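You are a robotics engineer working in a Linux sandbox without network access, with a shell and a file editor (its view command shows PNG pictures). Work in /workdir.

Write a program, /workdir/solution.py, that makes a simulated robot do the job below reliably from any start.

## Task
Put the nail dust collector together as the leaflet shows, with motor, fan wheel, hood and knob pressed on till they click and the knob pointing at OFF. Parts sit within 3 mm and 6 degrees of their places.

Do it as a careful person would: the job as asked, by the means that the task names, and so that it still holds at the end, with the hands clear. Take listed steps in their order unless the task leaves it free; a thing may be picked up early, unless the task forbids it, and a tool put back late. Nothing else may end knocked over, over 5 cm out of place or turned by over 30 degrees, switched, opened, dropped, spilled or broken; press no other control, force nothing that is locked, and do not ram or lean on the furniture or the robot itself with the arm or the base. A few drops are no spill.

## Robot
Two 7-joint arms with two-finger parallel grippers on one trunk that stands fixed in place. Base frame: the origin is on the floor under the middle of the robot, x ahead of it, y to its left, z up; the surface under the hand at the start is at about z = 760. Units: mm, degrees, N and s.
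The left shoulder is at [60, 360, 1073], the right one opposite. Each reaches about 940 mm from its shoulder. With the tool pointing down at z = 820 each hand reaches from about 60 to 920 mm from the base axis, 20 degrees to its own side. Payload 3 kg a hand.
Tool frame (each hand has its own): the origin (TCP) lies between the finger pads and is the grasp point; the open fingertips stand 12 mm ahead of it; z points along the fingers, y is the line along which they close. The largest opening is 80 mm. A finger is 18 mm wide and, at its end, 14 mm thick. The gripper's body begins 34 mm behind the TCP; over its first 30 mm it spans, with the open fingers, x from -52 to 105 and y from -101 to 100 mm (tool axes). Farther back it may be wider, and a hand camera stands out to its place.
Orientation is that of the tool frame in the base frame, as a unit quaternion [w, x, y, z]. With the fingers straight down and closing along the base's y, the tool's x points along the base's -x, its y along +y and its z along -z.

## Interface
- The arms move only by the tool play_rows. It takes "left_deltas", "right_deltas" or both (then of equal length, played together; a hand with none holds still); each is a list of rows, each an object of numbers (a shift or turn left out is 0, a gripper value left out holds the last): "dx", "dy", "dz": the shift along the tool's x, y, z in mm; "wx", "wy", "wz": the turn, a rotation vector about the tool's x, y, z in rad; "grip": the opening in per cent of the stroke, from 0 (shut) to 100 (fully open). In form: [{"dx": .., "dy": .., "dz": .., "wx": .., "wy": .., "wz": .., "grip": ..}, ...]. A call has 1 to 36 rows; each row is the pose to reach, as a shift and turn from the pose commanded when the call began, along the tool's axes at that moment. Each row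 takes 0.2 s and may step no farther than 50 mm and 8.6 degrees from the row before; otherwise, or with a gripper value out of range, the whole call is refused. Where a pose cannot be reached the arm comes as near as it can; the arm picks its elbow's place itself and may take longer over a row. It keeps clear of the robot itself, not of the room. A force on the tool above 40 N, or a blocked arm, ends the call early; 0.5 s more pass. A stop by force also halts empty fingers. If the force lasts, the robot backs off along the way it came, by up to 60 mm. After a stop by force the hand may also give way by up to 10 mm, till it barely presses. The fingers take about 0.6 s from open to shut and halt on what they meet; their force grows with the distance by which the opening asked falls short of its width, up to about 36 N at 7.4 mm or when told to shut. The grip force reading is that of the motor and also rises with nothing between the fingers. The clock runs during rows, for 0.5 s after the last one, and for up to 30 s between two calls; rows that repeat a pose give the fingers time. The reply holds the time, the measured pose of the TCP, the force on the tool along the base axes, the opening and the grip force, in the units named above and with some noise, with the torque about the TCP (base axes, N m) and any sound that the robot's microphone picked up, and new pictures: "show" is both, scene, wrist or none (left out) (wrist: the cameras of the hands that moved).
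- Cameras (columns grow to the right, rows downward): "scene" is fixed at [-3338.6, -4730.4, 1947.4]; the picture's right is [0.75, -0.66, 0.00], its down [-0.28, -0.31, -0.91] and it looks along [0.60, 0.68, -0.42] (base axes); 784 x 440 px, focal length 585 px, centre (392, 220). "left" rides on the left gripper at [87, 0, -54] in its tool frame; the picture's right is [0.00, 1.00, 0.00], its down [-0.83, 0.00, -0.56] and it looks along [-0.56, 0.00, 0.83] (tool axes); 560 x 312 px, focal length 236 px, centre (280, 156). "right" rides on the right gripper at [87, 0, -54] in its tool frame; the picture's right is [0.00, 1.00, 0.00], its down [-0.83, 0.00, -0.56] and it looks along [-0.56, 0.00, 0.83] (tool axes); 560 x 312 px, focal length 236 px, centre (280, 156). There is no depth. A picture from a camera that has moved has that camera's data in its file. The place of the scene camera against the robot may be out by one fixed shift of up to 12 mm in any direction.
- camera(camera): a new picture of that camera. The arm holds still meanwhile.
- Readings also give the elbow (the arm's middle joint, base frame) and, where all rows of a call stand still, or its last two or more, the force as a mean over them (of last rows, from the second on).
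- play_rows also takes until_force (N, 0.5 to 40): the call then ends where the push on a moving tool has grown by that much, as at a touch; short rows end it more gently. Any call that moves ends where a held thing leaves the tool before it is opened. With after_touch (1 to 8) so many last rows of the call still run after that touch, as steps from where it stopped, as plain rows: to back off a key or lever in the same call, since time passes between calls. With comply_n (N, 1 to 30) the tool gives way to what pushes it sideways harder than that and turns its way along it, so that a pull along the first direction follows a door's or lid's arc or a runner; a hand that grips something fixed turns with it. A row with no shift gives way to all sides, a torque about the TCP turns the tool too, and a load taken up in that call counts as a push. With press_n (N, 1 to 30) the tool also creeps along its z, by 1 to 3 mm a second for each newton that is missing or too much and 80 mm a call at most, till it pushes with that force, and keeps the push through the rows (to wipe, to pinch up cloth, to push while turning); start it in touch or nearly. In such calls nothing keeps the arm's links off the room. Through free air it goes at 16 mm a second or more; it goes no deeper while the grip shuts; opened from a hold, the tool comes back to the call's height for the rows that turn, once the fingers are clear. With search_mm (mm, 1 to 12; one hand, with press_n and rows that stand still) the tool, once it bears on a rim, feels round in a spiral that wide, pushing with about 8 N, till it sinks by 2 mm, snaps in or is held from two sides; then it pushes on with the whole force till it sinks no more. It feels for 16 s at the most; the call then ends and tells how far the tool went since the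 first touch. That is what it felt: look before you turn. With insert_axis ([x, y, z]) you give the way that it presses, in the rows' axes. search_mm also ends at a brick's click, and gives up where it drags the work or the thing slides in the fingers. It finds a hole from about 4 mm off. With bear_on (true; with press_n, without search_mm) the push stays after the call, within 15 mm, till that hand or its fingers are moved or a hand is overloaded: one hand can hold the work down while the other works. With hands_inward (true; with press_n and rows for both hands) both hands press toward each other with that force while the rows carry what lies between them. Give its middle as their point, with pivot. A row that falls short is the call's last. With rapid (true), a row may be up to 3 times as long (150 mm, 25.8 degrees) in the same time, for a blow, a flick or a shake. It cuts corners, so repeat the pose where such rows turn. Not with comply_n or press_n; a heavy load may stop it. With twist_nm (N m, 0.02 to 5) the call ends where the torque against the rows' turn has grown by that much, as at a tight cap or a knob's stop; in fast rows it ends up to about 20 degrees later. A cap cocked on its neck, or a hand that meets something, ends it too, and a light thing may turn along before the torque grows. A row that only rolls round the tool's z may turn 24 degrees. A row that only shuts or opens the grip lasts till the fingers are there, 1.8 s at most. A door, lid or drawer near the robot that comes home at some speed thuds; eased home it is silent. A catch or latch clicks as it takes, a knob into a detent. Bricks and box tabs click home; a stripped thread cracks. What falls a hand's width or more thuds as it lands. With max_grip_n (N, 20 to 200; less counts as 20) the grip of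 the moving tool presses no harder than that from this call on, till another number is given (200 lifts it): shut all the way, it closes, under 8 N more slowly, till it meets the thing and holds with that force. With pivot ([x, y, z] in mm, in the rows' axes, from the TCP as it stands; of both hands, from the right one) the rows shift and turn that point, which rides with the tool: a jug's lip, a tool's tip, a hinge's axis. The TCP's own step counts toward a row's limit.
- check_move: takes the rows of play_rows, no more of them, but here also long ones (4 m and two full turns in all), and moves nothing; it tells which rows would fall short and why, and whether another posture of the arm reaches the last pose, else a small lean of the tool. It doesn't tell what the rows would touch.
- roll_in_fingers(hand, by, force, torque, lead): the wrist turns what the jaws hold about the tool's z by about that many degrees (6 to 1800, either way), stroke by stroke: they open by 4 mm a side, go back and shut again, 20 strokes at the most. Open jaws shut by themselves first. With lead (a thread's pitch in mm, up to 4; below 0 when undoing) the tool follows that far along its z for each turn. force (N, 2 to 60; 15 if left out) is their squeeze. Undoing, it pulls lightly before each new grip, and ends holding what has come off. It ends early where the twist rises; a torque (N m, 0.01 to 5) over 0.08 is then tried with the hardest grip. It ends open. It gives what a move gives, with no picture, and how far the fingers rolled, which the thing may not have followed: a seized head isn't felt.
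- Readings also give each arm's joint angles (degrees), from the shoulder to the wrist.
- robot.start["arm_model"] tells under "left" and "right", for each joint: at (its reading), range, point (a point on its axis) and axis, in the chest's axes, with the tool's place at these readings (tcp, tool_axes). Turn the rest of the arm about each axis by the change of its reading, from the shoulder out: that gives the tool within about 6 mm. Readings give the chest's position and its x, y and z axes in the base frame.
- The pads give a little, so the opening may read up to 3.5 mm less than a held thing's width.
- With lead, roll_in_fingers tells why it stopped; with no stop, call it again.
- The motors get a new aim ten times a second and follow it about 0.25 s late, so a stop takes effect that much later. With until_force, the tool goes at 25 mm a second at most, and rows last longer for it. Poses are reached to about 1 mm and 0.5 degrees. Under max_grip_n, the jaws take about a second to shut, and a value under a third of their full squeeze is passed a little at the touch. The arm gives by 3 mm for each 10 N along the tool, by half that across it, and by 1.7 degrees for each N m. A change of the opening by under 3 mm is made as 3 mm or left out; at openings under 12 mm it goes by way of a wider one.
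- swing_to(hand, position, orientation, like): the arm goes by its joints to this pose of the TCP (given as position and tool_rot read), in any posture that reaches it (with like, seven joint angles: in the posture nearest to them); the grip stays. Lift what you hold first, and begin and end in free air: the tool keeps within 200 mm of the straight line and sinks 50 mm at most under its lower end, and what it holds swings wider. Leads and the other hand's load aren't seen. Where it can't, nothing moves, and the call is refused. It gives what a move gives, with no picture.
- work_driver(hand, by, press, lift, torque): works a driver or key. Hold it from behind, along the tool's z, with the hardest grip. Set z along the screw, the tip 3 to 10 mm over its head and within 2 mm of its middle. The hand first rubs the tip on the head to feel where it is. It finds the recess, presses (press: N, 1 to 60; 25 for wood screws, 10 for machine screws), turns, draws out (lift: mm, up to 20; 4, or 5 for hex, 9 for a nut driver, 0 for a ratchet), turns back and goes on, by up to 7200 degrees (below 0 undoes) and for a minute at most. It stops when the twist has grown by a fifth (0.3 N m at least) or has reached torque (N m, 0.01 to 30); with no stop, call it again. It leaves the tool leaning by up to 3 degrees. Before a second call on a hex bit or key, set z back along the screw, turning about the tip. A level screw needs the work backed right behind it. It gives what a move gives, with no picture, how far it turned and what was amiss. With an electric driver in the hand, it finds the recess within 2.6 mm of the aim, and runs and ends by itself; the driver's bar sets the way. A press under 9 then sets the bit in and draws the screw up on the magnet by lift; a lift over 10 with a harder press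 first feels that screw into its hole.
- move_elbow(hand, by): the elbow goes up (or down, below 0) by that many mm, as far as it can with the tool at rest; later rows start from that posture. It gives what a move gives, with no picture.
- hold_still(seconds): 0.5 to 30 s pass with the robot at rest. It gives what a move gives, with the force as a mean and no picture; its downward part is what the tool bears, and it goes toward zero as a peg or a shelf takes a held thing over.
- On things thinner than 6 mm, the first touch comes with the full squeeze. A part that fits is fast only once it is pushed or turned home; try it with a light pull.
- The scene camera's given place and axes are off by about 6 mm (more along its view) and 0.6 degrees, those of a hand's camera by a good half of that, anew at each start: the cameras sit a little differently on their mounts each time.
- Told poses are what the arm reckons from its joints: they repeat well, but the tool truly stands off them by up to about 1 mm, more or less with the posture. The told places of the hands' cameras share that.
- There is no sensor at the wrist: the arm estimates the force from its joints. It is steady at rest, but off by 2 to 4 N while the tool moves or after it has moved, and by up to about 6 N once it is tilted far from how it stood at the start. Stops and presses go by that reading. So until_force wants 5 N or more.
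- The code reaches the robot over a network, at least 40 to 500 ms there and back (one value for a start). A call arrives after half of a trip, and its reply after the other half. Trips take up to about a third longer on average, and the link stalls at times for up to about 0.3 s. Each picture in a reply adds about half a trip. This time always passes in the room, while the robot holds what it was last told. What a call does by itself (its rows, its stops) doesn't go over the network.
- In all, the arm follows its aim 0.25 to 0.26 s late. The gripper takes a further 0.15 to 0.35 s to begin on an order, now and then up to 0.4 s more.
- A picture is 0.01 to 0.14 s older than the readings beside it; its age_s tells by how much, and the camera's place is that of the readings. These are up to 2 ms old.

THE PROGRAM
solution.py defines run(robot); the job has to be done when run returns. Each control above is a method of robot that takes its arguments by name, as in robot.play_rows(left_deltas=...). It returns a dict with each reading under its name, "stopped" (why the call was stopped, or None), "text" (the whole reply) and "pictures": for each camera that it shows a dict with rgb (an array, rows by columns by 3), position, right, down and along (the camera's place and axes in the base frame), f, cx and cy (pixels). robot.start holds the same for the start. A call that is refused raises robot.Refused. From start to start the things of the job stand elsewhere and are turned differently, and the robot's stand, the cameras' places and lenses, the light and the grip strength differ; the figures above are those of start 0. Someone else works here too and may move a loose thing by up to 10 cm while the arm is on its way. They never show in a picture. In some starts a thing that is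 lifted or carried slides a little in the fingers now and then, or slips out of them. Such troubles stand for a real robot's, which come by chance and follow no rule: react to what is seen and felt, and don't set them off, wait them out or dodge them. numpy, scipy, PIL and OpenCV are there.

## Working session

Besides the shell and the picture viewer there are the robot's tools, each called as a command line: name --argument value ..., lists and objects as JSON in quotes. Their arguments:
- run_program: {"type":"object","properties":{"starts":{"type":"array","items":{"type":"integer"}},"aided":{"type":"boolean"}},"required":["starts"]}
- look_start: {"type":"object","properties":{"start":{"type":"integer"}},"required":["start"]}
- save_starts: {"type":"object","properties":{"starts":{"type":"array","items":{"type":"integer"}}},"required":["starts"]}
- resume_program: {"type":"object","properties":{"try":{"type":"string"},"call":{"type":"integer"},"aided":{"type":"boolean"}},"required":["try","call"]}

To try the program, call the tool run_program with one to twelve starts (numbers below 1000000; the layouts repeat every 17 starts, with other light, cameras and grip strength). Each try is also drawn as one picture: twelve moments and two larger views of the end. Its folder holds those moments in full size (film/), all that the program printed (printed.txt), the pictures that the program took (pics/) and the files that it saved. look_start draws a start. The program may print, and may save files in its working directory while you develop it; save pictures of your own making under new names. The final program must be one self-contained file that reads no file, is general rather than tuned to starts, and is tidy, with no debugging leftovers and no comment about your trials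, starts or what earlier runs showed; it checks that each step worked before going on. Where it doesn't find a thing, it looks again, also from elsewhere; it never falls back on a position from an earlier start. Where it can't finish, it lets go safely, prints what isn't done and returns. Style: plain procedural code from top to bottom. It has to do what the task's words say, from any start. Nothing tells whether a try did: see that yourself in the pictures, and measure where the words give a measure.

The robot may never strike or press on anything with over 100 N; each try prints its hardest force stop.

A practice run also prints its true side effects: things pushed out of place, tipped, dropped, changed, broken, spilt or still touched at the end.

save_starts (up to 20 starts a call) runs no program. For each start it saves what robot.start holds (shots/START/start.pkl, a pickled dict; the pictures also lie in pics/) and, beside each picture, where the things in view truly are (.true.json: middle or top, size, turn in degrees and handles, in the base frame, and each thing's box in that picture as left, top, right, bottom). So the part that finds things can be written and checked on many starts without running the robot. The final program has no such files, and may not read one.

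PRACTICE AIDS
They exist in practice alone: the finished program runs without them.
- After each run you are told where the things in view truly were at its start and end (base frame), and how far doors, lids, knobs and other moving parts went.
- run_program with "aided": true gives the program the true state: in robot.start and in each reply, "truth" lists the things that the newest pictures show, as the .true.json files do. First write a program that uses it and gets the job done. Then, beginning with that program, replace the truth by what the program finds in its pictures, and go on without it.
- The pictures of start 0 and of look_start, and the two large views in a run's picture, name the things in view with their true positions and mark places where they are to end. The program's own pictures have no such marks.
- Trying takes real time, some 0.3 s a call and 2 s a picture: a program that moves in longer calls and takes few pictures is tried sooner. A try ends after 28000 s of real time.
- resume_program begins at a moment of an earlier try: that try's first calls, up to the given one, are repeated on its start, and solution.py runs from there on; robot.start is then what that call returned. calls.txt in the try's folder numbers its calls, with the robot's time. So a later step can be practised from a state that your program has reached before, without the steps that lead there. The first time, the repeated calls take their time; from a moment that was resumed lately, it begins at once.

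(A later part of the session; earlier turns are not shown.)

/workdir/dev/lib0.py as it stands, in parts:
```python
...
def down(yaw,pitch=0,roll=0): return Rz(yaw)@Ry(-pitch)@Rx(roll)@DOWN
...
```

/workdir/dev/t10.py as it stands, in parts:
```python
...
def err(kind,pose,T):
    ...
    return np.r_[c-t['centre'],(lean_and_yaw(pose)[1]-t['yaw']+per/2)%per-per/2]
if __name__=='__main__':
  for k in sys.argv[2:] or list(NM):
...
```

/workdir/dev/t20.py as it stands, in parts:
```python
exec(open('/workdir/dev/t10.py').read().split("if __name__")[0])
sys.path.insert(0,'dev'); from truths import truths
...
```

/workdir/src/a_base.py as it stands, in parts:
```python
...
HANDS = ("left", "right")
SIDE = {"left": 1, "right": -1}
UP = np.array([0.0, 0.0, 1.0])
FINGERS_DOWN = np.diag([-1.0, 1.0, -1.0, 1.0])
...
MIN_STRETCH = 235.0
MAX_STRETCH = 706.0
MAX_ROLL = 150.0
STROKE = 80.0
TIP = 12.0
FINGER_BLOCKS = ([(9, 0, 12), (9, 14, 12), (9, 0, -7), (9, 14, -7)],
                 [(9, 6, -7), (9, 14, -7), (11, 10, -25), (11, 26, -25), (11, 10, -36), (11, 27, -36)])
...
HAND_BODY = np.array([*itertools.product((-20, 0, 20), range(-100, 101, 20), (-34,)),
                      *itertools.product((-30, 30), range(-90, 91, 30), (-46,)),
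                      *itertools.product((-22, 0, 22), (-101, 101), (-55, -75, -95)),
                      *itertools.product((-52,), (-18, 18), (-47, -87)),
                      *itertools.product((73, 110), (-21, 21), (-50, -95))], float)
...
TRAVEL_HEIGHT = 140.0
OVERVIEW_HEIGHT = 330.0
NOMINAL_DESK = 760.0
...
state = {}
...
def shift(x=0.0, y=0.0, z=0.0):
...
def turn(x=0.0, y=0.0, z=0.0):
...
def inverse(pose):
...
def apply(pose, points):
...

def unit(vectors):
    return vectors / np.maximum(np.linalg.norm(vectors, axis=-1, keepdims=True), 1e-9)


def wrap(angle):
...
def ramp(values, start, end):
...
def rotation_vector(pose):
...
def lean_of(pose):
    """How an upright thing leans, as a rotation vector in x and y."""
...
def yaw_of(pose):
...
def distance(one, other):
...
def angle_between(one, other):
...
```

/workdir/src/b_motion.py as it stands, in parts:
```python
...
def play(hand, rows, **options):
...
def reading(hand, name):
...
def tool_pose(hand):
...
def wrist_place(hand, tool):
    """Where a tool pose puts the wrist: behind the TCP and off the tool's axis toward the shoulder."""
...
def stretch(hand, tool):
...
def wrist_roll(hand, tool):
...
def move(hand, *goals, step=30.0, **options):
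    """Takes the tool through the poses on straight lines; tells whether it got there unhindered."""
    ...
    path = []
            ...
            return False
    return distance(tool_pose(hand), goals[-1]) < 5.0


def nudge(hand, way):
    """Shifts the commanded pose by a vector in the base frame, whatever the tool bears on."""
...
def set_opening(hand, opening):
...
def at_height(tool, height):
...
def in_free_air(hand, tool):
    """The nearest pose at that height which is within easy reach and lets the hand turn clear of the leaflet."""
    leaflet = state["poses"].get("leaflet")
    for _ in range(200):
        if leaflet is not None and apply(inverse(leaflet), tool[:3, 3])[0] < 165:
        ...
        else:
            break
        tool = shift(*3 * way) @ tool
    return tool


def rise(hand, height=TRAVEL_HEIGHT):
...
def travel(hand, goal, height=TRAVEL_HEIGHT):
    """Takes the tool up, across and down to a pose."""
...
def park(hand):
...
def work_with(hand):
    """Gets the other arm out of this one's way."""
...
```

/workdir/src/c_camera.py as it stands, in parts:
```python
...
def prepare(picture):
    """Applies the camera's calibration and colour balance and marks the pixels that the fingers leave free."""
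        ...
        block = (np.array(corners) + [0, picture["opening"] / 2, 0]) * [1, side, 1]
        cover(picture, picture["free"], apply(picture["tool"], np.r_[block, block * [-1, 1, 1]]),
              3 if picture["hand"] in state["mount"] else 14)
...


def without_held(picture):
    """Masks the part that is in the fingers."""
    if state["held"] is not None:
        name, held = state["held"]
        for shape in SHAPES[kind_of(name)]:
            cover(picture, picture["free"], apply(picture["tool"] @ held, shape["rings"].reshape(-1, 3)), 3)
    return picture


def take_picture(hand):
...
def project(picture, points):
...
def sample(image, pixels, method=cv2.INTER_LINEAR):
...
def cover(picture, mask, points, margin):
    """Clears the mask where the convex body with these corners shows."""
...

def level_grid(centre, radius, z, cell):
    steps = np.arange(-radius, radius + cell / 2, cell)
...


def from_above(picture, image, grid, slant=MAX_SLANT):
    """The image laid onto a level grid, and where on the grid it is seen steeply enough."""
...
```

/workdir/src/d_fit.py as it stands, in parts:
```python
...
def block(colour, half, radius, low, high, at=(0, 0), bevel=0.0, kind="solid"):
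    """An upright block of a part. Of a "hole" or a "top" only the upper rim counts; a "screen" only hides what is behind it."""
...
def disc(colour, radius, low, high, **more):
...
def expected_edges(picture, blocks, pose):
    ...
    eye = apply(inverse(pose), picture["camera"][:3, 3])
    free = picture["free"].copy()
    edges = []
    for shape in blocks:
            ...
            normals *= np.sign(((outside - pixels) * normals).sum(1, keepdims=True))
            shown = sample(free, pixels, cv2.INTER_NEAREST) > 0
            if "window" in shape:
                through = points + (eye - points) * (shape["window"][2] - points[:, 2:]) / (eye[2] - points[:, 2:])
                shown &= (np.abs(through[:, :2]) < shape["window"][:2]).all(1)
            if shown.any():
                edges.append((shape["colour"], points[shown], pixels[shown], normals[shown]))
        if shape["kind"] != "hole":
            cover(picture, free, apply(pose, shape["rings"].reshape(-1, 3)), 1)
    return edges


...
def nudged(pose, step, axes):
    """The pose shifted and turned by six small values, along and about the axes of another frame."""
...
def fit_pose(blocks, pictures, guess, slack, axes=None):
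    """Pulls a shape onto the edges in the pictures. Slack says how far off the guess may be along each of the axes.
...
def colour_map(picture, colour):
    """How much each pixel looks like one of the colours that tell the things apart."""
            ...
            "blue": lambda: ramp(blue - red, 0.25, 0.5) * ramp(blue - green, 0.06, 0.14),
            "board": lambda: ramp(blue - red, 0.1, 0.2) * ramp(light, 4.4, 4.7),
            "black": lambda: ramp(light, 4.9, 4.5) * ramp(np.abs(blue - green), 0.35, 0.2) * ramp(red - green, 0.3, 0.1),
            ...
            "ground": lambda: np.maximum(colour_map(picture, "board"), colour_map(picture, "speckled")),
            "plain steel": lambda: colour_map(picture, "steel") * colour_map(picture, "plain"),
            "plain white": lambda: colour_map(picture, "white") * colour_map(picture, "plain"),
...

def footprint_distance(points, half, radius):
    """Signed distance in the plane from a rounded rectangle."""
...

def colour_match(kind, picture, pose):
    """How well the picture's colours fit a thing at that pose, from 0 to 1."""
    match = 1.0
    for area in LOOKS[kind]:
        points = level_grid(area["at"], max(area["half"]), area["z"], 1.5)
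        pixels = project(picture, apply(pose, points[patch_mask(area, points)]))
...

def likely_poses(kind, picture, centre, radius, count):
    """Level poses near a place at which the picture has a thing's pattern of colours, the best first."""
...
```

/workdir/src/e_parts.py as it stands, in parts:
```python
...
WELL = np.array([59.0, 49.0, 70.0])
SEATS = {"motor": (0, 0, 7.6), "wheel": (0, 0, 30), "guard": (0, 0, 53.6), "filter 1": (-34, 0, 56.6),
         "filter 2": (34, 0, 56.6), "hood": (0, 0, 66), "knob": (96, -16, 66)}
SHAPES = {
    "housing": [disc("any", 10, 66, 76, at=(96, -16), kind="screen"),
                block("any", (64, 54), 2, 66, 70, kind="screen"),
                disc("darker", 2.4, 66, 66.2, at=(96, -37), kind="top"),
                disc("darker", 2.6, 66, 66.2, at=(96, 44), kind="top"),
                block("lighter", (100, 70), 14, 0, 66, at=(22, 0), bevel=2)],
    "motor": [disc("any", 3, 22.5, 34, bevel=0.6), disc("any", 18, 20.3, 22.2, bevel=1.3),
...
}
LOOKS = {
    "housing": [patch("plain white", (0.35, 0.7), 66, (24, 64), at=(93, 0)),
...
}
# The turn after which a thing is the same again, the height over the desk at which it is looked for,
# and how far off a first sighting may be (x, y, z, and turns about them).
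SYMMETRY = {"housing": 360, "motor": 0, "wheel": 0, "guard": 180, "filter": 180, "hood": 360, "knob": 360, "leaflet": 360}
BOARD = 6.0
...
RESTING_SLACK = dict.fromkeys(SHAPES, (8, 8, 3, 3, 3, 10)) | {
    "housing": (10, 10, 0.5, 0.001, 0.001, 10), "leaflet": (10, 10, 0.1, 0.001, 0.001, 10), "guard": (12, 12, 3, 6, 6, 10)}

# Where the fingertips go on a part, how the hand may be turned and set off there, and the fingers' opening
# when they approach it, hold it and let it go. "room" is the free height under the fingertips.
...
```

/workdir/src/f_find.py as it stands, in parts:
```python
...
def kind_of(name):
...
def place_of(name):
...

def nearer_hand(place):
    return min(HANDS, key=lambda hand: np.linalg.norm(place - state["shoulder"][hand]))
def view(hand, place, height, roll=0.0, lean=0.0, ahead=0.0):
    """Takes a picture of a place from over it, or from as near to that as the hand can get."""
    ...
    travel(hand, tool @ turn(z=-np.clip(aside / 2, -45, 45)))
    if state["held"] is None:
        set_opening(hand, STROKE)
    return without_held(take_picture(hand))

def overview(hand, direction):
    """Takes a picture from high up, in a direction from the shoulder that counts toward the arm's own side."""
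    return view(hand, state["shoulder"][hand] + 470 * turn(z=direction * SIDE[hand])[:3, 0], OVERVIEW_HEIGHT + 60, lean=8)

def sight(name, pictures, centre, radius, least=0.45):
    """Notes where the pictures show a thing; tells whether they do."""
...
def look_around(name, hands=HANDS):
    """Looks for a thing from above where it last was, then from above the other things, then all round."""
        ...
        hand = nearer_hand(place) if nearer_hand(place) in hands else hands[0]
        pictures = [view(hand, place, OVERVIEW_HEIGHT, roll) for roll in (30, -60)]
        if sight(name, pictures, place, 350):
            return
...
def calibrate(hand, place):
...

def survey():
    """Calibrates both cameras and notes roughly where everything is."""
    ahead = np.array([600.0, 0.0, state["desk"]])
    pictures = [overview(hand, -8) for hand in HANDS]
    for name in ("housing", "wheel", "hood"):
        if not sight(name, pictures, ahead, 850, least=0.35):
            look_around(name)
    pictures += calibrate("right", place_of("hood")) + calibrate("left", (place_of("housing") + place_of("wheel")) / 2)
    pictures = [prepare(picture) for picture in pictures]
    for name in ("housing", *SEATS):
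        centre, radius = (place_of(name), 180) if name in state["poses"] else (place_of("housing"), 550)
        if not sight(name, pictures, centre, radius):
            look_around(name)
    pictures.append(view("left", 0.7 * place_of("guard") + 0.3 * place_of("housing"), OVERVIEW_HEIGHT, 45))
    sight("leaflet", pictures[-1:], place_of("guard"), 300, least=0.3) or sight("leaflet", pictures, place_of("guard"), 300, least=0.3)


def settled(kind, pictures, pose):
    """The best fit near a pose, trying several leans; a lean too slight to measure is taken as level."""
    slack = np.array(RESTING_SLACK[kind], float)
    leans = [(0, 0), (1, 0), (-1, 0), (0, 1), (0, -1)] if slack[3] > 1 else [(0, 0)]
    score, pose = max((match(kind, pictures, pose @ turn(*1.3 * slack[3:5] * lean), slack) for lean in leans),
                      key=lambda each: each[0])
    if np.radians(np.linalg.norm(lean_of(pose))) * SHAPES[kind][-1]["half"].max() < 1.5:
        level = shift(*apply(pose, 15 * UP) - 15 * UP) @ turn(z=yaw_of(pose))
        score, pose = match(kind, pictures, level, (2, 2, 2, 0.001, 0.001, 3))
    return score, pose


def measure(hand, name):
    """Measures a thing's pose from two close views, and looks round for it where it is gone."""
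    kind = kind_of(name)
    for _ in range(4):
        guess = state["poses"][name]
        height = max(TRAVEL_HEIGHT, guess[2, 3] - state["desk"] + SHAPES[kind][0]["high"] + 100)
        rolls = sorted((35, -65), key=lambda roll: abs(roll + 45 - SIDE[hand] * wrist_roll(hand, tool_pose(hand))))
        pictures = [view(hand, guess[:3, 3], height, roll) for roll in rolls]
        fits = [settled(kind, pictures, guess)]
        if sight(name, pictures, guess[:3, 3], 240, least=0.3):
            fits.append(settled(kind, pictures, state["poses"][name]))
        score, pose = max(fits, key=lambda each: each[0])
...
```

```bash
cd /workdir && cp -r src src_v1 && python3 - <<'EOF'
def sub(p, *pairs):
    s=open(p).read()
    for a,b in pairs:
        assert s.count(a)==1,(p,a,s.count(a))
        s=s.replace(a,b)
    open(p,'w').write(s)
sub('src/a_base.py',('MAX_ROLL = 150.0','MAX_ROLL = 166.0'),
('''def unit(vectors):''','''def apply_each(poses, points):
    return points @ poses[:, :3, :3].transpose(0, 2, 1) + poses[:, None, :3, 3]


def unit(vectors):'''))
sub('src/b_motion.py',
('''    return distance(tool_pose(hand), goals[-1]) < 5.0
''','''    return distance(tool_pose(hand), goals[-1]) < 5 and angle_between(tool_pose(hand), goals[-1]) < 3


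def touch_up(hand, goal):
    """Takes out what a long move left of error."""
    if distance(tool_pose(hand), goal) > 0.4 or angle_between(tool_pose(hand), goal) > 0.4:
        move(hand, goal)
'''),
('''    leaflet = state["poses"].get("leaflet")
''','''    leaflet, roll = state["poses"].get("leaflet"), wrist_roll(hand, tool)
'''),
('''        tool = shift(*3 * way) @ tool
    return tool
''','''        tool = shift(*3 * way) @ tool
    return tool @ turn(z=wrap(wrist_roll(hand, tool) - roll))
'''))
sub('src/c_camera.py',
('''    if state["held"] is not None:
        name, held = state["held"]
        for shape in SHAPES[kind_of(name)]:
            cover(picture, picture["free"], apply(picture["tool"] @ held, shape["rings"].reshape(-1, 3)), 3)
''','''    held = state["held"]
    for shape in SHAPES[kind_of(held["name"])] if held else ():
        cover(picture, picture["free"], apply(picture["tool"] @ held["pose"], shape["rings"].reshape(-1, 3)), 3)
'''),
('''def level_grid(''','''def in_sight(picture, points, pixels):
    """Which points are hidden neither by the fingers nor by the housing, where the picture tells its pose."""
    seen = sample(picture["free"], pixels, cv2.INTER_NEAREST) > 0
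    if "housing" not in picture:
        return seen
    eye, points = (apply(inverse(picture["housing"]), each) for each in (picture["camera"][:3, 3], points))
    through = points + (eye - points) * (WELL[2] - points[..., 2:]) / (eye[2] - points[..., 2:])
    in_well = (footprint_distance(through, WELL[:2], 0) < 0) & (footprint_distance(points, WELL[:2], 0) < 4)
    beside = footprint_distance(through[..., :2] - BODY["at"], BODY["half"], BODY["radius"]) > 0
    return seen & (in_well | beside | (points[..., 2] > BODY["high"] - 2))


def level_grid('''))
sub('src/d_fit.py',
('''            shown = sample(free, pixels, cv2.INTER_NEAREST) > 0
            if "window" in shape:
                through = points + (eye - points) * (shape["window"][2] - points[:, 2:]) / (eye[2] - points[:, 2:])
                shown &= (np.abs(through[:, :2]) < shape["window"][:2]).all(1)
''','''            shown = in_sight(picture, apply(pose, points), pixels)
'''),
('''    free = picture["free"].copy()
''','''    picture = dict(picture, free=picture["free"].copy())
'''),
('''cover(picture, free, apply''','''cover(picture, picture["free"], apply'''),
('''            "board": lambda''','''            "deep blue": lambda: ramp(blue - red, 0.55, 0.9) * ramp(blue - green, 0.15, 0.3),
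            "amber": lambda: ramp(red - blue, 0.25, 0.55) * ramp(green - blue, 0.05, 0.2),
            "board": lambda'''),
('''def likely_poses(''','''def skin(shape):
    """Points on a block's walls and ends, and their normals scaled by area. A "hole" has only walls, a "top" only ends."""
    rim, walls, height = shape["rings"][0], shape["faces"][1], shape["high"] - shape["low"]
    pieces = []
    if shape["kind"] != "top":
        widths = np.linalg.norm(np.roll(rim, 1, 0) - np.roll(rim, -1, 0), axis=1, keepdims=True) / 2
        pieces += [(rim[k::2] + (0.25 + k / 2) * height * UP, (walls * widths)[k::2] * height) for k in (0, 1)]
    if shape["kind"] != "hole":
        steps = np.linspace(-8 / 9, 8 / 9, 9)
        spots = np.array([*itertools.product(steps, steps, (0,))]) * [*shape["half"], 0]
        spots = spots[footprint_distance(spots, shape["half"], shape["radius"]) < 0] + [*shape["at"], 0]
        area = np.prod(shape["half"] * 2 / 9)
        pieces += [(spots + shape[end] * UP, 0 * spots + sign * area * UP) for end, sign in (("low", -1), ("high", 1))]
    return [np.concatenate(column) for column in zip(*pieces)]


def painted_area(kind, picture, poses):
    """For each pose of a part: how much of its coloured skin would show, and how much of that has the colour."""
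    shown = coloured = 0
    for shape in PAINT[kind]:
        points, normals = (apply_each(poses, each) for each in skin(shape))
        pixels = project(picture, points)
        facing = (unit(picture["camera"][:3, 3] - points) * (normals - poses[:, None, :3, 3])).sum(2)
        area = np.maximum(facing, 0) * in_sight(picture, points, pixels)
        shown += area.sum(1)
        coloured += (area * sample(colour_map(picture, shape["colour"]), pixels)).sum(1)
    return shown, coloured


def likely_poses('''),
('''    match = 1.0
    for area in LOOKS[kind]:
''','''    if kind in PAINT and not stands_free(pose):
        shown, coloured = painted_area(kind, picture, pose[None])
        return ramp(coloured[0] / (shown[0] + 5), 0.15, 0.5)
    match = 1.0
    for area in LOOKS[kind]:
'''),
('''def colour_match(''','''def stands_free(pose):
    """Tells whether a part stands upright at the desk's level, and not in the housing."""
    housing = state["poses"].get("housing")
    return pose[2, 2] > 0.95 and pose[2, 3] < state["desk"] + 20 and (housing is None or distance(pose, housing) > 75)


def colour_match('''))
s=open('src/e_parts.py').read()
s=s.replace('''SEATS = {''','''BODY = block("lighter", (100, 70), 14, 0, 66, at=(22, 0), bevel=2)
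SEATS = {''').replace('''                block("lighter", (100, 70), 14, 0, 66, at=(22, 0), bevel=2)],''','''                BODY],''')
s=s.replace('''LOOKS = {''','''# The pattern of colours that a thing shows from above as it stands on the desk.
LOOKS = {''')
s=s.replace('''# The turn after which''','''# The coloured surfaces by which a part is known however it lies.
PAINT = {
    "motor": [disc("amber", 18, 8.5, 15.6, kind="hole")],
    "wheel": [disc("orange", 42, 0, 10)],
    "guard": [block("black", (60, 50), 3, 0, 4, kind="top")],
    "filter": [block("deep blue", (26, 50), 2, 0, 22, kind="hole"), block("paper", (22, 46), 1, 1, 21, kind="top")],
    "hood": [block("pink", (68, 58), 3.5, 0, 19, kind="hole"), block("pink", (68, 41), 1, 19, 19, at=(0, 17), kind="top")],
    "knob": [disc("black", 14, 0, 16)],
}
# The turn after which''')
s=s[:s.index('# Where the fingertips go')]+'''# Where the fingertips go on a part; how the hand may be turned, set off, raised and tipped sideways there;
# the fingers' opening when they approach it, hold it and let it go; and how far over its seat they do that.
ALL_ROUND = range(0, 360, 30)
SIDEWAYS = (0, -5, 5, -10, 10, -14, 14)
PLAIN_GRIP = {"spins": ALL_ROUND, "leans": range(-30, 31, 6), "offsets": (0,), "raises": (0,), "tips": (0,), "gap": 0}
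GRIPS = {
    "motor": PLAIN_GRIP | {"at": (0, 0, 23), "open": 20, "width": 6, "release": 14},
    "wheel": PLAIN_GRIP | {"at": (0, 0, 15.8), "open": 34, "width": 22, "release": 28},
    "guard": PLAIN_GRIP | {"at": (0, 0, 4), "spins": (90, 270), "offsets": range(-30, 31, 15), "tips": SIDEWAYS,
                           "open": 24, "width": 14, "release": 22},
    "filter": PLAIN_GRIP | {"at": (0, 0, 7.5), "spins": (90, 270), "offsets": range(-30, 31, 15), "tips": SIDEWAYS,
                            "raises": (0, 7.5), "open": 62, "width": 52, "release": 56, "gap": 7.5},
    "hood": PLAIN_GRIP | {"at": (0, -40, 20.5), "spins": (0, 180), "offsets": range(-24, 25, 12), "tips": SIDEWAYS,
                          "open": 40, "width": 28, "release": 38},
    "knob": PLAIN_GRIP | {"at": (0, 0, 2.5), "spins": (-40, -20, 0, 20, 40, 140, 160, 180, 200, 220), "raises": (0, 5),
                          "open": 40, "width": 28, "release": 34},
}
REGRIP_COST = 4.0
# Heights in the housing at which a part is lined up, and at which it first meets its seat's rim.
LINE_UP_HEIGHT = 95.0
ENTRY_HEIGHT = {"motor": 14, "wheel": 42, "guard": 70, "filter 1": 70, "filter 2": 70, "hood": 79, "knob": 76}
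# The height at which shut fingertips press on the parts that click.
PRESS_HEIGHT = {"motor": 34, "wheel": 21, "hood": 19, "knob": 16.4}
PRESS_FORCE = 35.0


'''
open('src/e_parts.py','w').write(s)

s=open('src/f_find.py').read()
s=s.replace('''state["shoulder"][hand] + 470 * turn(z=direction * SIDE[hand])[:3, 0], OVERVIEW_HEIGHT + 60, lean=8)''','''state["shoulder"][hand] + 390 * turn(z=direction * SIDE[hand])[:3, 0], OVERVIEW_HEIGHT + 60)''')
s=s.replace('''    if state["held"] is None:
        set_opening''','''    if not state["held"]:
        set_opening''')
s=s.replace('''def overview(''','''def views(hand, place, height, rolls=(35, -65)):
    """Takes pictures of a place from several sides, beginning with the nearest."""
    now = SIDE[hand] * wrist_roll(hand, tool_pose(hand)) - 45
    return [view(hand, place, height, roll) for roll in sorted(rolls, reverse=bool(now > np.mean(rolls)))]


def overview(''')
s=s.replace('''        pictures = [view(hand, place, OVERVIEW_HEIGHT, roll) for roll in (30, -60)]
        if sight(name, pictures, place, 350):''','''        if sight(name, views(hand, place, OVERVIEW_HEIGHT), place, 350):''')
s=s[:s.index('def survey')]+'''def survey():
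    """Calibrates both cameras and notes roughly where everything is."""
    pictures = [overview(hand, -8) for hand in HANDS]
    for name in ("wheel", "hood"):
        sight(name, pictures, np.array([600.0, 0.0, state["desk"]]), 850, least=0.25)
    for hand, name in (("right", "hood"), ("left", "wheel")):
        if name not in state["poses"]:
            look_around(name)
        state["boards"][hand] = place_of(name)
    pictures += calibrate("right", place_of("hood")) + calibrate("left", 0.3 * place_of("hood") + 0.7 * place_of("wheel"))
    pictures = [prepare(picture) for picture in pictures]
    middle = (place_of("hood") + place_of("wheel")) / 2
    for name in ("housing", *SEATS):
        centre, radius = (place_of(name), 180) if name in state["poses"] else (middle, 550)
        if not sight(name, pictures, centre, radius):
            look_around(name)
    state["work area"] = np.array([place_of(name) for name in state["poses"]])
    pictures.append(view("left", 0.7 * place_of("guard") + 0.3 * place_of("housing"), OVERVIEW_HEIGHT, 45))
    if not sight("leaflet", pictures[-1:], place_of("guard"), 300, least=0.3):
        sight("leaflet", pictures, place_of("guard"), 300, least=0.3)


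def settled(kind, pictures, pose):
    """The best fit near a pose, trying several leans; a lean too slight to measure is taken as level."""
    slack = np.array(RESTING_SLACK[kind], float)
    leans = [(0, 0), (1, 0), (-1, 0), (0, 1), (0, -1)] if slack[3] > 1 else [(0, 0)]
    score, pose = best_of(match(kind, pictures, pose @ turn(*1.3 * slack[3:5] * lean), slack) for lean in leans)
    if np.radians(np.linalg.norm(lean_of(pose))) * SHAPES[kind][-1]["half"].max() < 1.5:
        level = shift(*apply(pose, 15 * UP) - 15 * UP) @ turn(z=yaw_of(pose))
        score, pose = match(kind, pictures, level, (2, 2, 2, 0.001, 0.001, 3))
    return score, pose


def colour_gain(name, pictures, poses):
    """How well each pose explains where a part's colours show; next to nothing where it would lie inside another thing."""
    kind = kind_of(name)
    shown, coloured = np.sum([painted_area(kind, picture, poses) for picture in pictures], 0)
    base = SHAPES[kind][-1]
    core = apply_each(poses, np.array([*itertools.product((-0.5, 0, 0.5), (-0.5, 0, 0.5), (0.7,))]) * [*base["half"], base["high"]])
    gaps = np.minimum(clearance(core, name), core[..., 2] - state["desk"])
    return (coloured - 0.35 * shown) * ramp(gaps.min(1), -4, 0)


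def tumbled(name, pictures, centre):
    """The score and pose of a part that may lie anyhow near a place: random poses climb toward its colours."""
    kind, chance = kind_of(name), np.random.default_rng(0)
    middle = shift(z=(PAINT[kind][0]["low"] + PAINT[kind][0]["high"]) / 2)

    def varied(poses, count, spread, swing):
        steps = np.tile(np.eye(4), (len(poses) * count, 1, 1))
        steps[:, :3, :3] = Rotation.from_rotvec(chance.normal(0, swing, (len(steps), 3)), degrees=True).as_matrix()
        steps[:, :3, 3] = chance.normal(0, spread, (len(steps), 3))
        steps[::count] = np.eye(4)
        return np.repeat(poses @ middle, count, 0) @ steps @ inverse(middle)

    poses = varied(at_height(shift(*centre), 35)[None], 12000, (60, 60, 35), 120 if kind in ("motor", "knob") else (20, 20, 120))
    poses = poses[np.argsort(-colour_gain(name, pictures, poses))[:120]]
    for spread in np.geomspace(8, 0.7, 30):
        options = varied(poses, 10, spread, 2 * spread)
        gains = colour_gain(name, pictures, options).reshape(-1, 10)
        keep = np.argsort(-gains.max(1))[:max(len(poses) - 5, 16)]
        poses = options[10 * keep + gains.argmax(1)[keep]]
    flips = [turn(), turn(x=180)] if kind in ("motor", "knob", "wheel") else [turn()]
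    fits = [match(kind, pictures, pose @ middle @ flip @ inverse(middle), (6, 6, 6, 8, 8, 8)) for pose in poses[:16:2] for flip in flips]
    return settled(kind, pictures, best_of(fits)[1])


def measure(hand, name):
    """Measures a thing's pose from close views, with the housing's where that is near, and looks round where it is gone."""
    kind = kind_of(name)
    for _ in range(4):
        guess = state["poses"][name]
        at_housing = distance(guess, state["poses"]["housing"]) < 60 or not stands_free(guess)
        pictures = views(hand, guess[:3, 3], 190 if at_housing else TRAVEL_HEIGHT)
        if at_housing and name != "housing":
            if not sight("housing", pictures, place_of("housing"), 240):
                measure(hand, "housing")
        screen = {} if name == "housing" else {"housing": state["poses"]["housing"]}
        pictures = [picture | screen for picture in pictures]
        fits = [settled(kind, pictures, guess)]
        if sight(name, pictures, guess[:3, 3], 240, least=0.3):
            fits.append(settled(kind, pictures, state["poses"][name]))
        if name != "housing" and (best_of(fits)[0] < 0.5 or state["fallen"]):
            pictures += [picture | screen for picture in views(hand, guess[:3, 3], 190, (110, -160))]
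            fits = [settled(kind, pictures, best_of(fits)[1]), tumbled(name, pictures, guess[:3, 3])]
        score, pose = best_of(fits)
        state["poses"][name], state["fallen"] = pose if score > 0.4 else guess, False
        if score <= 0.4:
            look_around(name, (hand,) if state["held"] else HANDS)
        elif np.hypot(*(pose - guess)[:2, 3]) < 45:
            return
    raise RuntimeError(f"the {name} can't be made out")


'''
s=s.replace('''def nearer_hand(''','''def best_of(fits):
    return max(fits, key=lambda each: each[0])


def nearer_hand(''')
open('src/f_find.py','w').write(s)
EOF
cat > src/g_plan.py <<'EOF'
# ---------------------------------------------------------------- choosing grips

def clearance(points, but):
    """How far points stay from the things on the desk, all but one."""
    gaps = np.full(points.shape[:-1], 99.0)
    for name, pose in state["poses"].items():
        if name == but:
            continue
        local = apply(inverse(pose), points)
        for shape in state["shapes"][kind_of(name)]:
            near = ((np.abs(local[..., 0] - shape["at"][0]) < shape["half"][0] + 70)
                    & (np.abs(local[..., 1] - shape["at"][1]) < shape["half"][1] + 70))
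            at = local[near]
            gap = np.max([footprint_distance(at[:, :2] - shape["at"], shape["half"], shape["radius"]),
                          at[:, 2] - shape["high"], shape["low"] - at[:, 2]], 0)
            if name == "housing" and shape["high"] <= WELL[2]:
                gap = np.maximum(gap, -footprint_distance(at, WELL[:2], 0))
            gaps[near] = np.minimum(gaps[near], gap)
    return gaps


def reach_costs(hand, tools, allowance=0.0):
    """How awkward each tool pose is for the arm; infinite where it can't get there."""
    reach, roll = stretch(hand, tools), np.abs(wrist_roll(hand, tools))
    costs = 3 * ramp(reach, MAX_STRETCH - 25, MAX_STRETCH) + 2 * ramp(reach, MIN_STRETCH + 50, MIN_STRETCH) + (roll / 130) ** 4
    beyond = np.max([reach - MAX_STRETCH + 4, MIN_STRETCH - reach, roll - MAX_ROLL], 0)
    return np.where(beyond > allowance, np.inf, costs)


def pose_costs(hand, tools, opening, name, allowance=0.0):
    """Adds to the cost of reaching how near fingers, hand and wrist come to other things, and to poses that were blocked."""
    costs = reach_costs(hand, tools, allowance)
    able = tools[np.isfinite(costs)]
    finger = np.concatenate(FINGER_BLOCKS) + [0, opening / 2, 0]
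    fingers = apply_each(able, np.concatenate([finger * [x, y, 1] for x in (1, -1) for y in (1, -1)]))
    body, wrist = apply_each(able, HAND_BODY), wrist_place(hand, able)
    bulge = wrist + 85 * unit(np.cross(UP, wrist - state["shoulder"][hand]))
    arm = np.stack([wrist, bulge, *(able[:, :3, 3] - back * able[:, :3, 2] for back in (150, 200, 250))], 1)
    finger_gap = np.minimum(clearance(fingers, name), fingers[..., 2] - state["desk"]).min(1)
    body_gap = np.min([clearance(body, name).min(1), body[..., 2].min(1) - state["desk"] - 22, clearance(arm, name).min(1) - 50], 0)
    blocked = sum((np.abs(able - tool) < [0.15, 0.15, 0.15, 5]).all((1, 2)) for tool in state["blocked"])
    costs[np.isfinite(costs)] += (np.maximum(1.5 - finger_gap, 0) ** 2 + 3 * blocked
                                  + np.maximum(10 - body_gap, 0) / 5 + np.maximum(4 - body_gap, 0) ** 2)
    return costs


def grip_choices(style):
    """Tool poses on a part in its own frame, and what each costs for leaning, being shallow or being off its middle."""
    grips, costs = [], []
    for spin, lean, offset, up, tip in itertools.product(*(style[key] for key in ("spins", "leans", "offsets", "raises", "tips"))):
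        clear = np.abs(np.sin(np.radians([lean, tip]))) @ [9, min(style["open"] / 2, 16) + 12]
        grips.append(shift(*style["at"]) @ turn(z=spin) @ shift(offset, 0, up + clear)
                     @ turn(y=lean) @ turn(x=tip) @ shift(z=TIP) @ FINGERS_DOWN)
        costs.append((lean / 10) ** 2 + (offset / 20) ** 2 + up / 5 + (tip / 4) ** 2)
    return np.array(grips), np.array(costs)


def seat_poses(name, gap=0.0):
    """The poses in which a part is in its place, or that far over it."""
    yaws = range(0, 360, SYMMETRY[kind_of(name)] or 15)
    return np.array([state["poses"]["housing"] @ shift(*SEATS[name] + gap * UP) @ turn(z=yaw) for yaw in yaws])


def free_spots(name):
    """Looks for poses on the bare boards or the bare desk at which a part could be laid down."""
    kind, base = kind_of(name), SHAPES[kind_of(name)][-1]
    grid = level_grid(place_of("housing"), 460, state["desk"] + BOARD, 2.0)
    own = footprint_distance(apply(inverse(state["poses"][name]), grid), base["half"], base["radius"]) < 8
    board = ground = (own & stands_free(state["poses"][name])).astype(np.float32)
    for hand in sorted(HANDS, key=lambda each: each != state["working"]):
        for picture in views(hand, state["boards"][hand], 260):
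            board = np.maximum(board, np.multiply(*from_above(picture, colour_map(picture, "bare board"), grid)))
            ground = np.maximum(ground, np.multiply(*from_above(picture, colour_map(picture, "ground"), grid)))
    taken = ((cv2.medianBlur(ground, 3) < 0.4) | (clearance(grid + 4 * UP, name) < 2)).astype(np.float32)
    places = grid[::7, ::7]
    near = np.linalg.norm(places[:, :, None] - state["work area"], axis=-1).min(2) < 130
    spots = []
    for yaw in range(0, SYMMETRY[kind] or 360, 15):
        outside = footprint_distance(apply(turn(z=-yaw), level_grid((0, 0), 100, 0.0, 2.0)), base["half"], base["radius"])
        footprint = (outside < 6).astype(np.float32)
        blocked = cv2.filter2D(taken, -1, footprint) > 0.5
        on_board = cv2.filter2D(board, -1, footprint / footprint.sum())
        level = (on_board > 0.78) | (on_board < 0.03)
        spots += [shift(*place) @ turn(z=yaw) for place in places[near & (level & ~blocked)[::7, ::7]]]
    return np.reshape(spots, (-1, 4, 4))


def plan_move(name, spots=()):
    """The cheapest way to get a part to its seat, straight or by way of one of the spots for a new grip.

    Gives its cost, how much of that lies in the seat itself, and the first move: hand, grip, and the spot or None.
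    """
    style = GRIPS[kind_of(name)]
    grips, grip_costs = grip_choices(style)
    taking = {hand: pose_costs(hand, state["poses"][name] @ grips, style["open"], name) + grip_costs
              + 0.5 * (hand != state["working"]) for hand in HANDS}
    seating = {hand: pose_costs(hand, seat_poses(name, style["gap"])[:, None] @ grips, style["release"], name).min(0)
               + grip_costs / 2 for hand in HANDS}
    endings = [(hand, None, seating[hand]) for hand in HANDS]
    if len(spots):
        def cheapest_at_spots(costs):
            few = {hand: np.argsort(costs[hand])[:60] for hand in HANDS}
            return np.min([reach_costs(hand, spots[:, None] @ grips[few[hand]]) + costs[hand][few[hand]] for hand in HANDS], (0, 2))

        onward = {hand: seating[hand] + grip_costs for hand in HANDS}
        crowding = 2 * ramp(clearance(spots[:, :3, 3] + 50 * UP, name), 70, 20)
        for spot in spots[np.argsort(cheapest_at_spots(taking) + cheapest_at_spots(onward) + crowding)[:50]]:
            there = {hand: pose_costs(hand, spot @ grips, style["open"], name) for hand in HANDS}
            rest = np.min([there[hand] + onward[hand] for hand in HANDS]) + REGRIP_COST
            endings += [(hand, spot, there[hand] + rest) for hand in HANDS]
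    hand, spot, ending = min(endings, key=lambda each: (taking[each[0]] + each[2]).min())
    costs = taking[hand] + ending
    return {"cost": costs.min(), "seat cost": np.min([seating[each] + grip_costs for each in HANDS]),
            "hand": hand, "grip": grips[costs.argmin()], "style": style, "spot": spot}


def order_filters():
    """Gives each filter the pocket that suits it, and tells their order: the one with the harder pocket first."""
    names = ["filter 1", "filter 2"]
    options = []
    for poses in itertools.permutations([state["poses"][name] for name in names]):
        state["poses"].update(zip(names, poses))
        options.append((-sum(min(plan_move(name)["cost"], 40) for name in names), poses))
    state["poses"].update(zip(names, best_of(options)[1]))
    hand = nearer_hand(place_of(names[0]))
    return sorted(names, key=lambda name: -np.linalg.norm(seat_poses(name)[0, :3, 3] - state["shoulder"][hand]))


EOF
cat > src/h_task.py <<'EOF'
# ---------------------------------------------------------------- handling the parts

def part_pose(hand):
    return tool_pose(hand) @ state["held"]["pose"]


def tool_for(pose):
    """The tool pose that puts the held part there."""
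    return pose @ inverse(state["held"]["pose"])


def lowest_point(name, pose):
    return min(apply(pose, shape["rings"])[..., 2].min() for shape in SHAPES[kind_of(name)])


def still_held(hand):
    """Tells whether a part is in the fingers; if it has left them, notes where to look for it."""
    held = state["held"]
    if held and abs(reading(hand, "width") - held["style"]["width"]) > min(held["style"]["width"] / 2, 8):
        state["poses"][held["name"]] = part_pose(hand)
        state.update(held=None, fallen=True)
        set_opening(hand, held["style"]["open"])
    return bool(state["held"])


def let_go(hand):
    held = state["held"]
    state["poses"][held["name"]] = part_pose(hand)
    state["held"] = None
    set_opening(hand, max(held["style"]["release"], reading(hand, "width") + 4))
    move(hand, shift(z=22) @ tool_pose(hand), step=8)
    rise(hand)


def pick_up(name, plan):
    """Takes a part as planned, after a last look that it is still there; tells whether it is in the hand."""
    hand, style, pose = plan["hand"], plan["style"], state["poses"][name]
    tool = pose @ plan["grip"]
    hover = shift(*26 * unit(UP - tool[2, 1] * tool[:3, 1])) @ tool
    work_with(hand)
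    set_opening(hand, max(style["open"], 50 * stands_free(pose)))
    if travel(hand, hover):
        picture = take_picture(hand) | {"housing": state["poses"]["housing"]}
        seen, edges = fit_pose(SHAPES[kind_of(name)], [picture], pose, (3, 3, 0.01, 0.001, 0.001, 3), shift(*pose[:3, 3]))
        if stands_free(pose) and (edges[0] < 0.35 or distance(seen, pose) > 3):
            return False
        set_opening(hand, style["open"])
        move(hand, tool, step=4, until_force=7)
    if distance(tool_pose(hand), tool) > 2.5:
        state["blocked"].append(tool)
        rise(hand)
        return False
    set_opening(hand, 0)
    miss = apply(inverse(tool_pose(hand)) @ tool, TIP * UP) - TIP * UP
    state["held"] = {"name": name, "style": style, "pose": shift(miss[0], 0, miss[2]) @ inverse(plan["grip"])}
    still_held(hand)
    move(hand, shift(z=26) @ tool, step=10)
    return still_held(hand)


def held_pose(kind, picture, before):
    """Where the picture shows the held part, which may have slid down, swung, or lined up with the pads."""
    tool = picture["tool"]
    pads, askew = tool @ shift(z=TIP - 4), np.degrees(np.arcsin(before[1, 2]))
    loose = abs(askew) > 2
    fits = []
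    for slide, swing, evened in itertools.product((0, 4, 8, 12), (0, 8, -8, 18, -18), (0, 0.5, 1) if loose else (0,)):
        guess = shift(z=-slide) @ nudged(tool @ before, (0, 0, 0, -evened * askew, swing, 0), pads)
        slack = (0.4, 1.5 if loose else 0.3, 2, 2 if loose else 0.05, 4 if swing else 0.15, 1 if SYMMETRY[kind] else 0.01)
        pose, edges = fit_pose(SHAPES[kind], [picture], guess, slack, pads)
        fits.append((edges[0] - 0.006 * slide - 0.15 * bool(swing), pose))
    return inverse(tool) @ best_of(fits)[1]


def look_at_held(hand):
    """Takes a picture and notes how the part sits in the fingers; gives the picture with the part masked."""
    held, picture = state["held"], take_picture(hand)
    held["pose"] = held_pose(kind_of(held["name"]), picture, held["pose"])
    return without_held(picture)


def carry_over(hand, goals, lift):
    """Brings the held part over the handiest of these poses; gives that one, or None if it didn't get there."""
    name = state["held"]["name"]
    costs = pose_costs(hand, tool_for(goals), state["held"]["style"]["release"], name, allowance=5)
    costs += [0.5 * (angle_between(goal, part_pose(hand)) > 8) for goal in goals]
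    goal = goals[costs.argmin()]
    if not np.isfinite(costs.min()):
        return None
    hang = max(tool_for(pose)[2, 3] - lowest_point(name, pose) for pose in (goal, part_pose(hand)))
    height = max(shape["high"] for shape in state["shapes"]["housing"]) + 19 + hang
    arrived = travel(hand, shift(z=lift) @ tool_for(goal), max(height, 115))
    return goal if still_held(hand) and arrived else None


def set_down(hand, spot):
    """Lays the held part down there, or where the hand is if it can't get there."""
    name = state["held"]["name"]
    if carry_over(hand, spot[None], 28) is not None:
        look_at_held(hand)
        move(hand, shift(z=14) @ tool_for(spot), step=8)
    if still_held(hand):
        way = state["desk"] - 2 - lowest_point(name, part_pose(hand))
        move(hand, shift(z=way) @ tool_pose(hand), step=2, until_force=6)
    if still_held(hand):
        let_go(hand)


def line_up(hand, name):
    """Holds the part over its seat as one picture shows both; gives the pose to lower it to, or None."""
    gap = state["held"]["style"]["gap"]
    for _ in range(6):
        goal = carry_over(hand, seat_poses(name, gap), LINE_UP_HEIGHT - SEATS[name][2] - gap)
        if goal is None:
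            return None
        picture = look_at_held(hand)
        housing, edges = fit_pose(state["shapes"]["housing"], [picture], state["poses"]["housing"], (5, 5, 0.3, 0.001, 0.001, 3))
        if edges[0] < (0.35 if distance(housing, state["poses"]["housing"]) < 1.5 else 0.5):
            measure(hand, "housing")
            if not still_held(hand):
                return None
            continue
        goal = housing @ inverse(state["poses"]["housing"]) @ goal
        state["poses"]["housing"] = housing
        if np.hypot(*(goal - part_pose(hand))[:2, 3]) < 1.5 and angle_between(goal, part_pose(hand)) < 2:
            return goal
    return None


def push(hand):
    """Presses down step by step, giving way sideways, till it clicks or the full force is reached; then eases off."""
    start, idle, commanded = tool_pose(hand), reading(hand, "wrist_force"), np.zeros(3)
    for _ in range(20):
        load = reading(hand, "wrist_force") - idle
        missing = PRESS_FORCE - np.linalg.norm(load)
        if state["clicked"] or missing < 1.5:
            break
        step = np.r_[np.clip(0.15 * load[:2], -1, 1), -np.clip(missing / 3.5, 0.7, 3)]
        commanded += step
        if nudge(hand, step)["stopped"]:
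            return
    nudge(hand, (tool_pose(hand) - start)[:3, 3] - commanded)


def lower_into_seat(hand, name, goal, feel):
    """Lowers the held part till it bears; tells whether it went all the way in."""
    tool = tool_for(goal)
    entry = shift(z=place_of("housing")[2] + ENTRY_HEIGHT[name] + 4 - goal[2, 3]) @ tool
    if move(hand, entry, step=5, until_force=7):
        touch_up(hand, entry)
        move(hand, shift(z=-2) @ tool, step=2, until_force=6)
    if not still_held(hand) or (tool_pose(hand) - entry)[2, 3] > 8:
        return False
    if feel and (tool_pose(hand) - tool)[2, 3] > 3:
        play(hand, [{"dz": 0.0}] * 4, press_n=10, search_mm=3, insert_axis=list(-tool[2, :3]))
    if name in ("motor", "wheel", "knob"):
        push(hand)
    return still_held(hand) and (state["clicked"] or (tool_pose(hand) - tool)[2, 3] < 3)


def move_part(name):
    """Picks a part up and puts it in its seat, or lays it down for a better grip."""
    plan = plan_move(name)
    if plan["cost"] > plan["seat cost"] + REGRIP_COST + 2:
        plan = plan_move(name, free_spots(name))
    if plan["cost"] > 200:
        raise RuntimeError(f"no grip gets the {name} to its place")
    hand = plan["hand"]
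    if not pick_up(name, plan):
        return
    for attempt in range(4 if plan["spot"] is None else 0):
        goal = line_up(hand, name)
        if goal is not None and lower_into_seat(hand, name, goal, feel=attempt > 0):
            let_go(hand)
            state["poses"][name] = shift(z=-plan["style"]["gap"]) @ goal
        if goal is None or not still_held(hand):
            break
    if still_held(hand):
        set_down(hand, state["poses"][name] if plan["spot"] is None else plan["spot"])


def press_home(name):
    """Presses on a part's middle with shut fingertips till it clicks."""
    grips, grip_costs = grip_choices(PLAIN_GRIP | {"at": (0, 0, PRESS_HEIGHT[name]), "open": 0})
    tools = shift(z=place_of(name)[2] - seat_poses(name)[0, 2, 3]) @ seat_poses(name)[0] @ grips
    costs = {hand: pose_costs(hand, tools, 0, name) + grip_costs + 3 * (hand != state["working"]) for hand in HANDS}
    hand = min(HANDS, key=lambda each: costs[each].min())
    tool = tools[costs[hand].argmin()]
    work_with(hand)
    set_opening(hand, 0)
    if travel(hand, shift(z=14) @ tool):
        move(hand, shift(z=-3) @ tool, step=2, until_force=6)
        push(hand)
    rise(hand)


def is_seated(name):
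    """Tells whether a part sits in its place; one that clicks may still stand proud of it."""
    pose = state["poses"][name]
    seat = min(seat_poses(name), key=lambda each: angle_between(each, pose))
    proud = ENTRY_HEIGHT[name] - SEATS[name][2] - 1 if name in PRESS_HEIGHT else 2.8
    askew = angle_between(pose, seat) if SYMMETRY[kind_of(name)] else np.linalg.norm(lean_of(pose))
    return np.hypot(*(pose - seat)[:2, 3]) < 2.8 and abs(pose[2, 3] - seat[2, 3]) < proud and askew < 5


def note_fitted(name):
    """From now on the part counts as a piece of the housing."""
    del state["poses"][name]
    x, y, z = SEATS[name]
    for shape in SHAPES[kind_of(name)]:
        if shape["high"] + z > WELL[2]:
            piece = block("any", shape["half"], shape["radius"], max(shape["low"] + z, BODY["high"]), shape["high"] + z,
                          at=shape["at"] + (x, y), kind="screen")
            state["shapes"]["housing"] = [piece] + state["shapes"]["housing"]


def looking_hand(name):
    """The hand that has just handled a part, or else the one that will take it."""
    if not stands_free(state["poses"][name]):
        return state["working"]
    plan = plan_move(name)
    return plan["hand"] if plan["cost"] < plan["seat cost"] + REGRIP_COST + 2 else nearer_hand(place_of(name))


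def install(name):
    """Looks and acts in turn till a part has clicked home or, if it has no catch, is seen in its place."""
    state.update(clicked=False, blocked=[])
    presses = 0
    for _ in range(14):
        measure(looking_hand(name), name)
        if not is_seated(name) or presses == 2:
            move_part(name)
            presses = 0
        elif name in PRESS_HEIGHT:
            press_home(name)
            presses += 1
        else:
            return
        if state["clicked"]:
            return
    raise RuntimeError(f"the {name} won't go into its place")


def run(robot):
    chest, chest_axes = np.array(robot.start["chest position"]), np.array(robot.start["chest axes"])
    state.update(robot=robot, readings=dict(robot.start), desk=NOMINAL_DESK, mount={}, balance={}, poses={}, boards={},
                 shapes=dict(SHAPES), held=None, clicked=False, fallen=False, blocked=[], working="right",
                 shoulder={hand: chest + robot.start["arm_model"][hand]["point"][0] @ chest_axes for hand in HANDS})
    to_do = list(SEATS)
    try:
        survey()
        while to_do:
            if to_do[:2] == ["filter 1", "filter 2"]:
                to_do[:2] = order_filters()
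            install(to_do[0])
            note_fitted(to_do[0])
            print(f"Fitted the {to_do.pop(0)}.")
    except (RuntimeError, robot.Refused) as trouble:
        print(f"Stopped: {trouble}. Not fitted: {', '.join(to_do)}.")
        if still_held(state["working"]):
            set_down(state["working"], state["poses"][state["held"]["name"]])
    park(state["working"])
EOF
sed -i 's/            "plain steel": lambda/            "bare board": lambda: colour_map(picture, "board") * ramp(blue - red, 0.2, 0.3),\n&/' src/d_fit.py
cat > dev/off.py <<'EOF'
import glob,pickle,json,sys,time,os
for _f in sorted(glob.glob('/workdir/src/*.py')): exec(compile(open(_f).read(),_f,'exec'))
np.set_printoptions(suppress=True,precision=2,linewidth=200)
def reset(desk=760.):
    state.clear(); state.update(desk=desk,mount={},balance={},held=None,poses={},boards={},blocked=[],fallen=False,shapes=dict(SHAPES),working='left',shoulder={h:np.array([60,360.*SIDE[h],1073]) for h in HANDS})
def load(f,n=None):
    if n is not None: f=f'/workdir/runs/{f}/p{n:03d}.pkl'
    p=pickle.load(open(f,'rb')); p['rgb']=p['rgb'].astype(np.float32)
    if 'state' in p:
        state.update(p['state']); k=len(state['shapes']['housing'])-5; state['shapes']=dict(SHAPES,housing=[b for b in state['shapes']['housing'] if b['high']>77]+SHAPES['housing'])
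        if isinstance(state['held'],tuple): state['held']=dict(name=state['held'][0],pose=state['held'][1])
    return prepare(p)
def lean_and_yaw(P): return lean_of(P),yaw_of(P)
def show(P): return np.r_[P[:3,3],lean_of(P),yaw_of(P)].round(1)
exec(open('/workdir/dev/ov.py').read())
reset()
EOF
cat > dev/t21.py <<'EOF'
exec(open('/workdir/dev/t10.py').read().split("if __name__")[0])
# in-hand estimate: change found by the picture (tool x,y, up, swing) | true drop
for d in sorted(glob.glob('runs/'+sys.argv[1])):
    last=None; out=[]
    for f in sorted(glob.glob(d+'/p*.pkl')):
        H=pickle.load(open(f,'rb'))['state']['held']
        if not H: last=None; continue
        if last is None:
            p=load(f); H=state['held']; last=H['pose']; k=kind_of(H['name']); e=err(k,p['tool']@last,p['truth'] or []); yaw=yaw_of(p['tool']@FINGERS_DOWN)
            new=held_pose(k,p,last); dd=turn(z=-yaw)[:3,:3]@(p['tool']@new-p['tool']@last)[:3,3]
            out.append('%s%d %s|%.0f'%(k[0],p['n'],np.r_[dd,rotation_vector(new@inverse(last))[1]].round(1).tolist(),-e[2]))
    print(d[5:],' '.join(out).replace(', ',',').replace('0.','.'))
EOF
time python3 dev/t21.py '01[567]*'
```

```text
015_start0 m19 [-.0,.0,.4,.0]|0 w25 [-.1,-.2,-.6,-.0]|-1 g32 [-.0,.0,.2,-.1]|-0 f38 [.2,.0,-.1,.0]|-0 f45 [.4,-.1,-.7,-.0]|-0 h52 [.1,.2,.2,.1]|-0 k60 [-.1,-.0,.8,-.0]|1 k64 [-.1,.2,-.2,.0]|-0
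016_start12 m27 [-.1,-.3,.9,.0]|-0 m31 [-.0,-.1,.9,-.0]|1 m40 [-.0,.1,.3,-.0]|-0
016_start13 m19 [-.4,-.2,1.1,-.0]|1 w28 [.2,-.3,-.1,-.0]|0 g36 [.2,.4,.2,.1]|1
016_start3 m19 [-.0,.0,.6,.0]|1 w25 [-.0,.1,.6,-.0]|2 g31 [.1,.2,.6,.1]|1 f46 [.2,-.1,-.2,-.0]|-0 f50 [.7,.1,-.5,.1]|0
016_start5 
017_start1 m27 [.0,-.0,1.4,.0]|1 w34 [.0,.4,.4,-.0]|-0 g40 [.6,-.2,-4.5,-.0]|1 f50 [.5,-.3,-.0,.1]|0 f56 [.1,-.3,.1,.1]|-0 h66 [-.3,.1,-.0,.1]|-0 k72 [-.1,.1,.0,-.0]|-0
017_start10 
017_start11 m19 [-.0,-.1,.4,.0]|-1 w25 [-.2,-.1,-.2,.0]|-1 g31 [.1,.2,-2.3,-.0]|-3 f37 [.1,-.2,-3.7,.0]|-3 f43 [.0,-.0,-.0,.1]|0
017_start12 m19 [-.0,-.1,.9,-.0]|0 w27 [.0,.1,-.1,-.0]|-0 g35 [.2,.4,-9.2,-.0]|0
017_start13 m26 [-.2,.0,1.2,.0]|0 w32 [.2,-.1,-.4,-.0]|1 g38 [.1,-.0,.0,.2]|1 f44 [.6,-.0,-.9,.1]|1 f51 [.4,-.2,-.6,.0]|0
017_start16 m20 [.1,.1,1.6,.0]|2 w26 [.9,-.0,.1,.0]|0 g33 [.1,-.2,-.3,.1]|1 f39 [.2,.0,-.2,.0]|-0
017_start2 m19 [-.0,.2,.6,.0]|-1 w26 [-.2,-.1,.3,-.0]|0 g32 [.4,-.0,.4,-.1]|0 f38 [.2,.2,-.0,.0]|1 f45 [.3,-.1,.3,.0]|1 h51 [-.4,.2,.3,-.1]|-0 k57 [-.1,-.0,.9,-.0]|1
017_start3 m31 [.0,-.1,1.3,.0]|1 w37 [.1,-.0,-.1,-.0]|0 g43 [.0,-.2,1.0,.1]|2 f56 [.1,.1,-.4,-.0]|-0 f60 [.6,.0,-.1,.0]|0 f68 [.0,.3,-.1,-.0]|-1 f72 [.4,-.1,-.9,.0]|1 h78 [-.1,-.3,.0,-.1]|-0 k84 [-.1,.1,.3,-.0]|1
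017_start4 m20 [.0,-.0,1.1,.0]|0 w27 [-.0,.1,.2,-.0]|-0 g33 [.0,.1,-.2,-.0]|-1 f39 [-.3,.1,-.2,.0]|0 f47 [.4,.0,-1.1,.1]|-1 h54 [-.5,.1,.0,-.0]|-1 k60 [-.1,-.1,.6,-.0]|0
017_start5 m19 [-.1,.2,.5,.0]|-0 w26 [-.4,.1,.2,-.0]|1 g33 [-.1,-.1,-8.4,3.3]|-9
017_start7 
017_start8 
real	0m16.640s
user	0m16.233s
sys	0m0.361s
```

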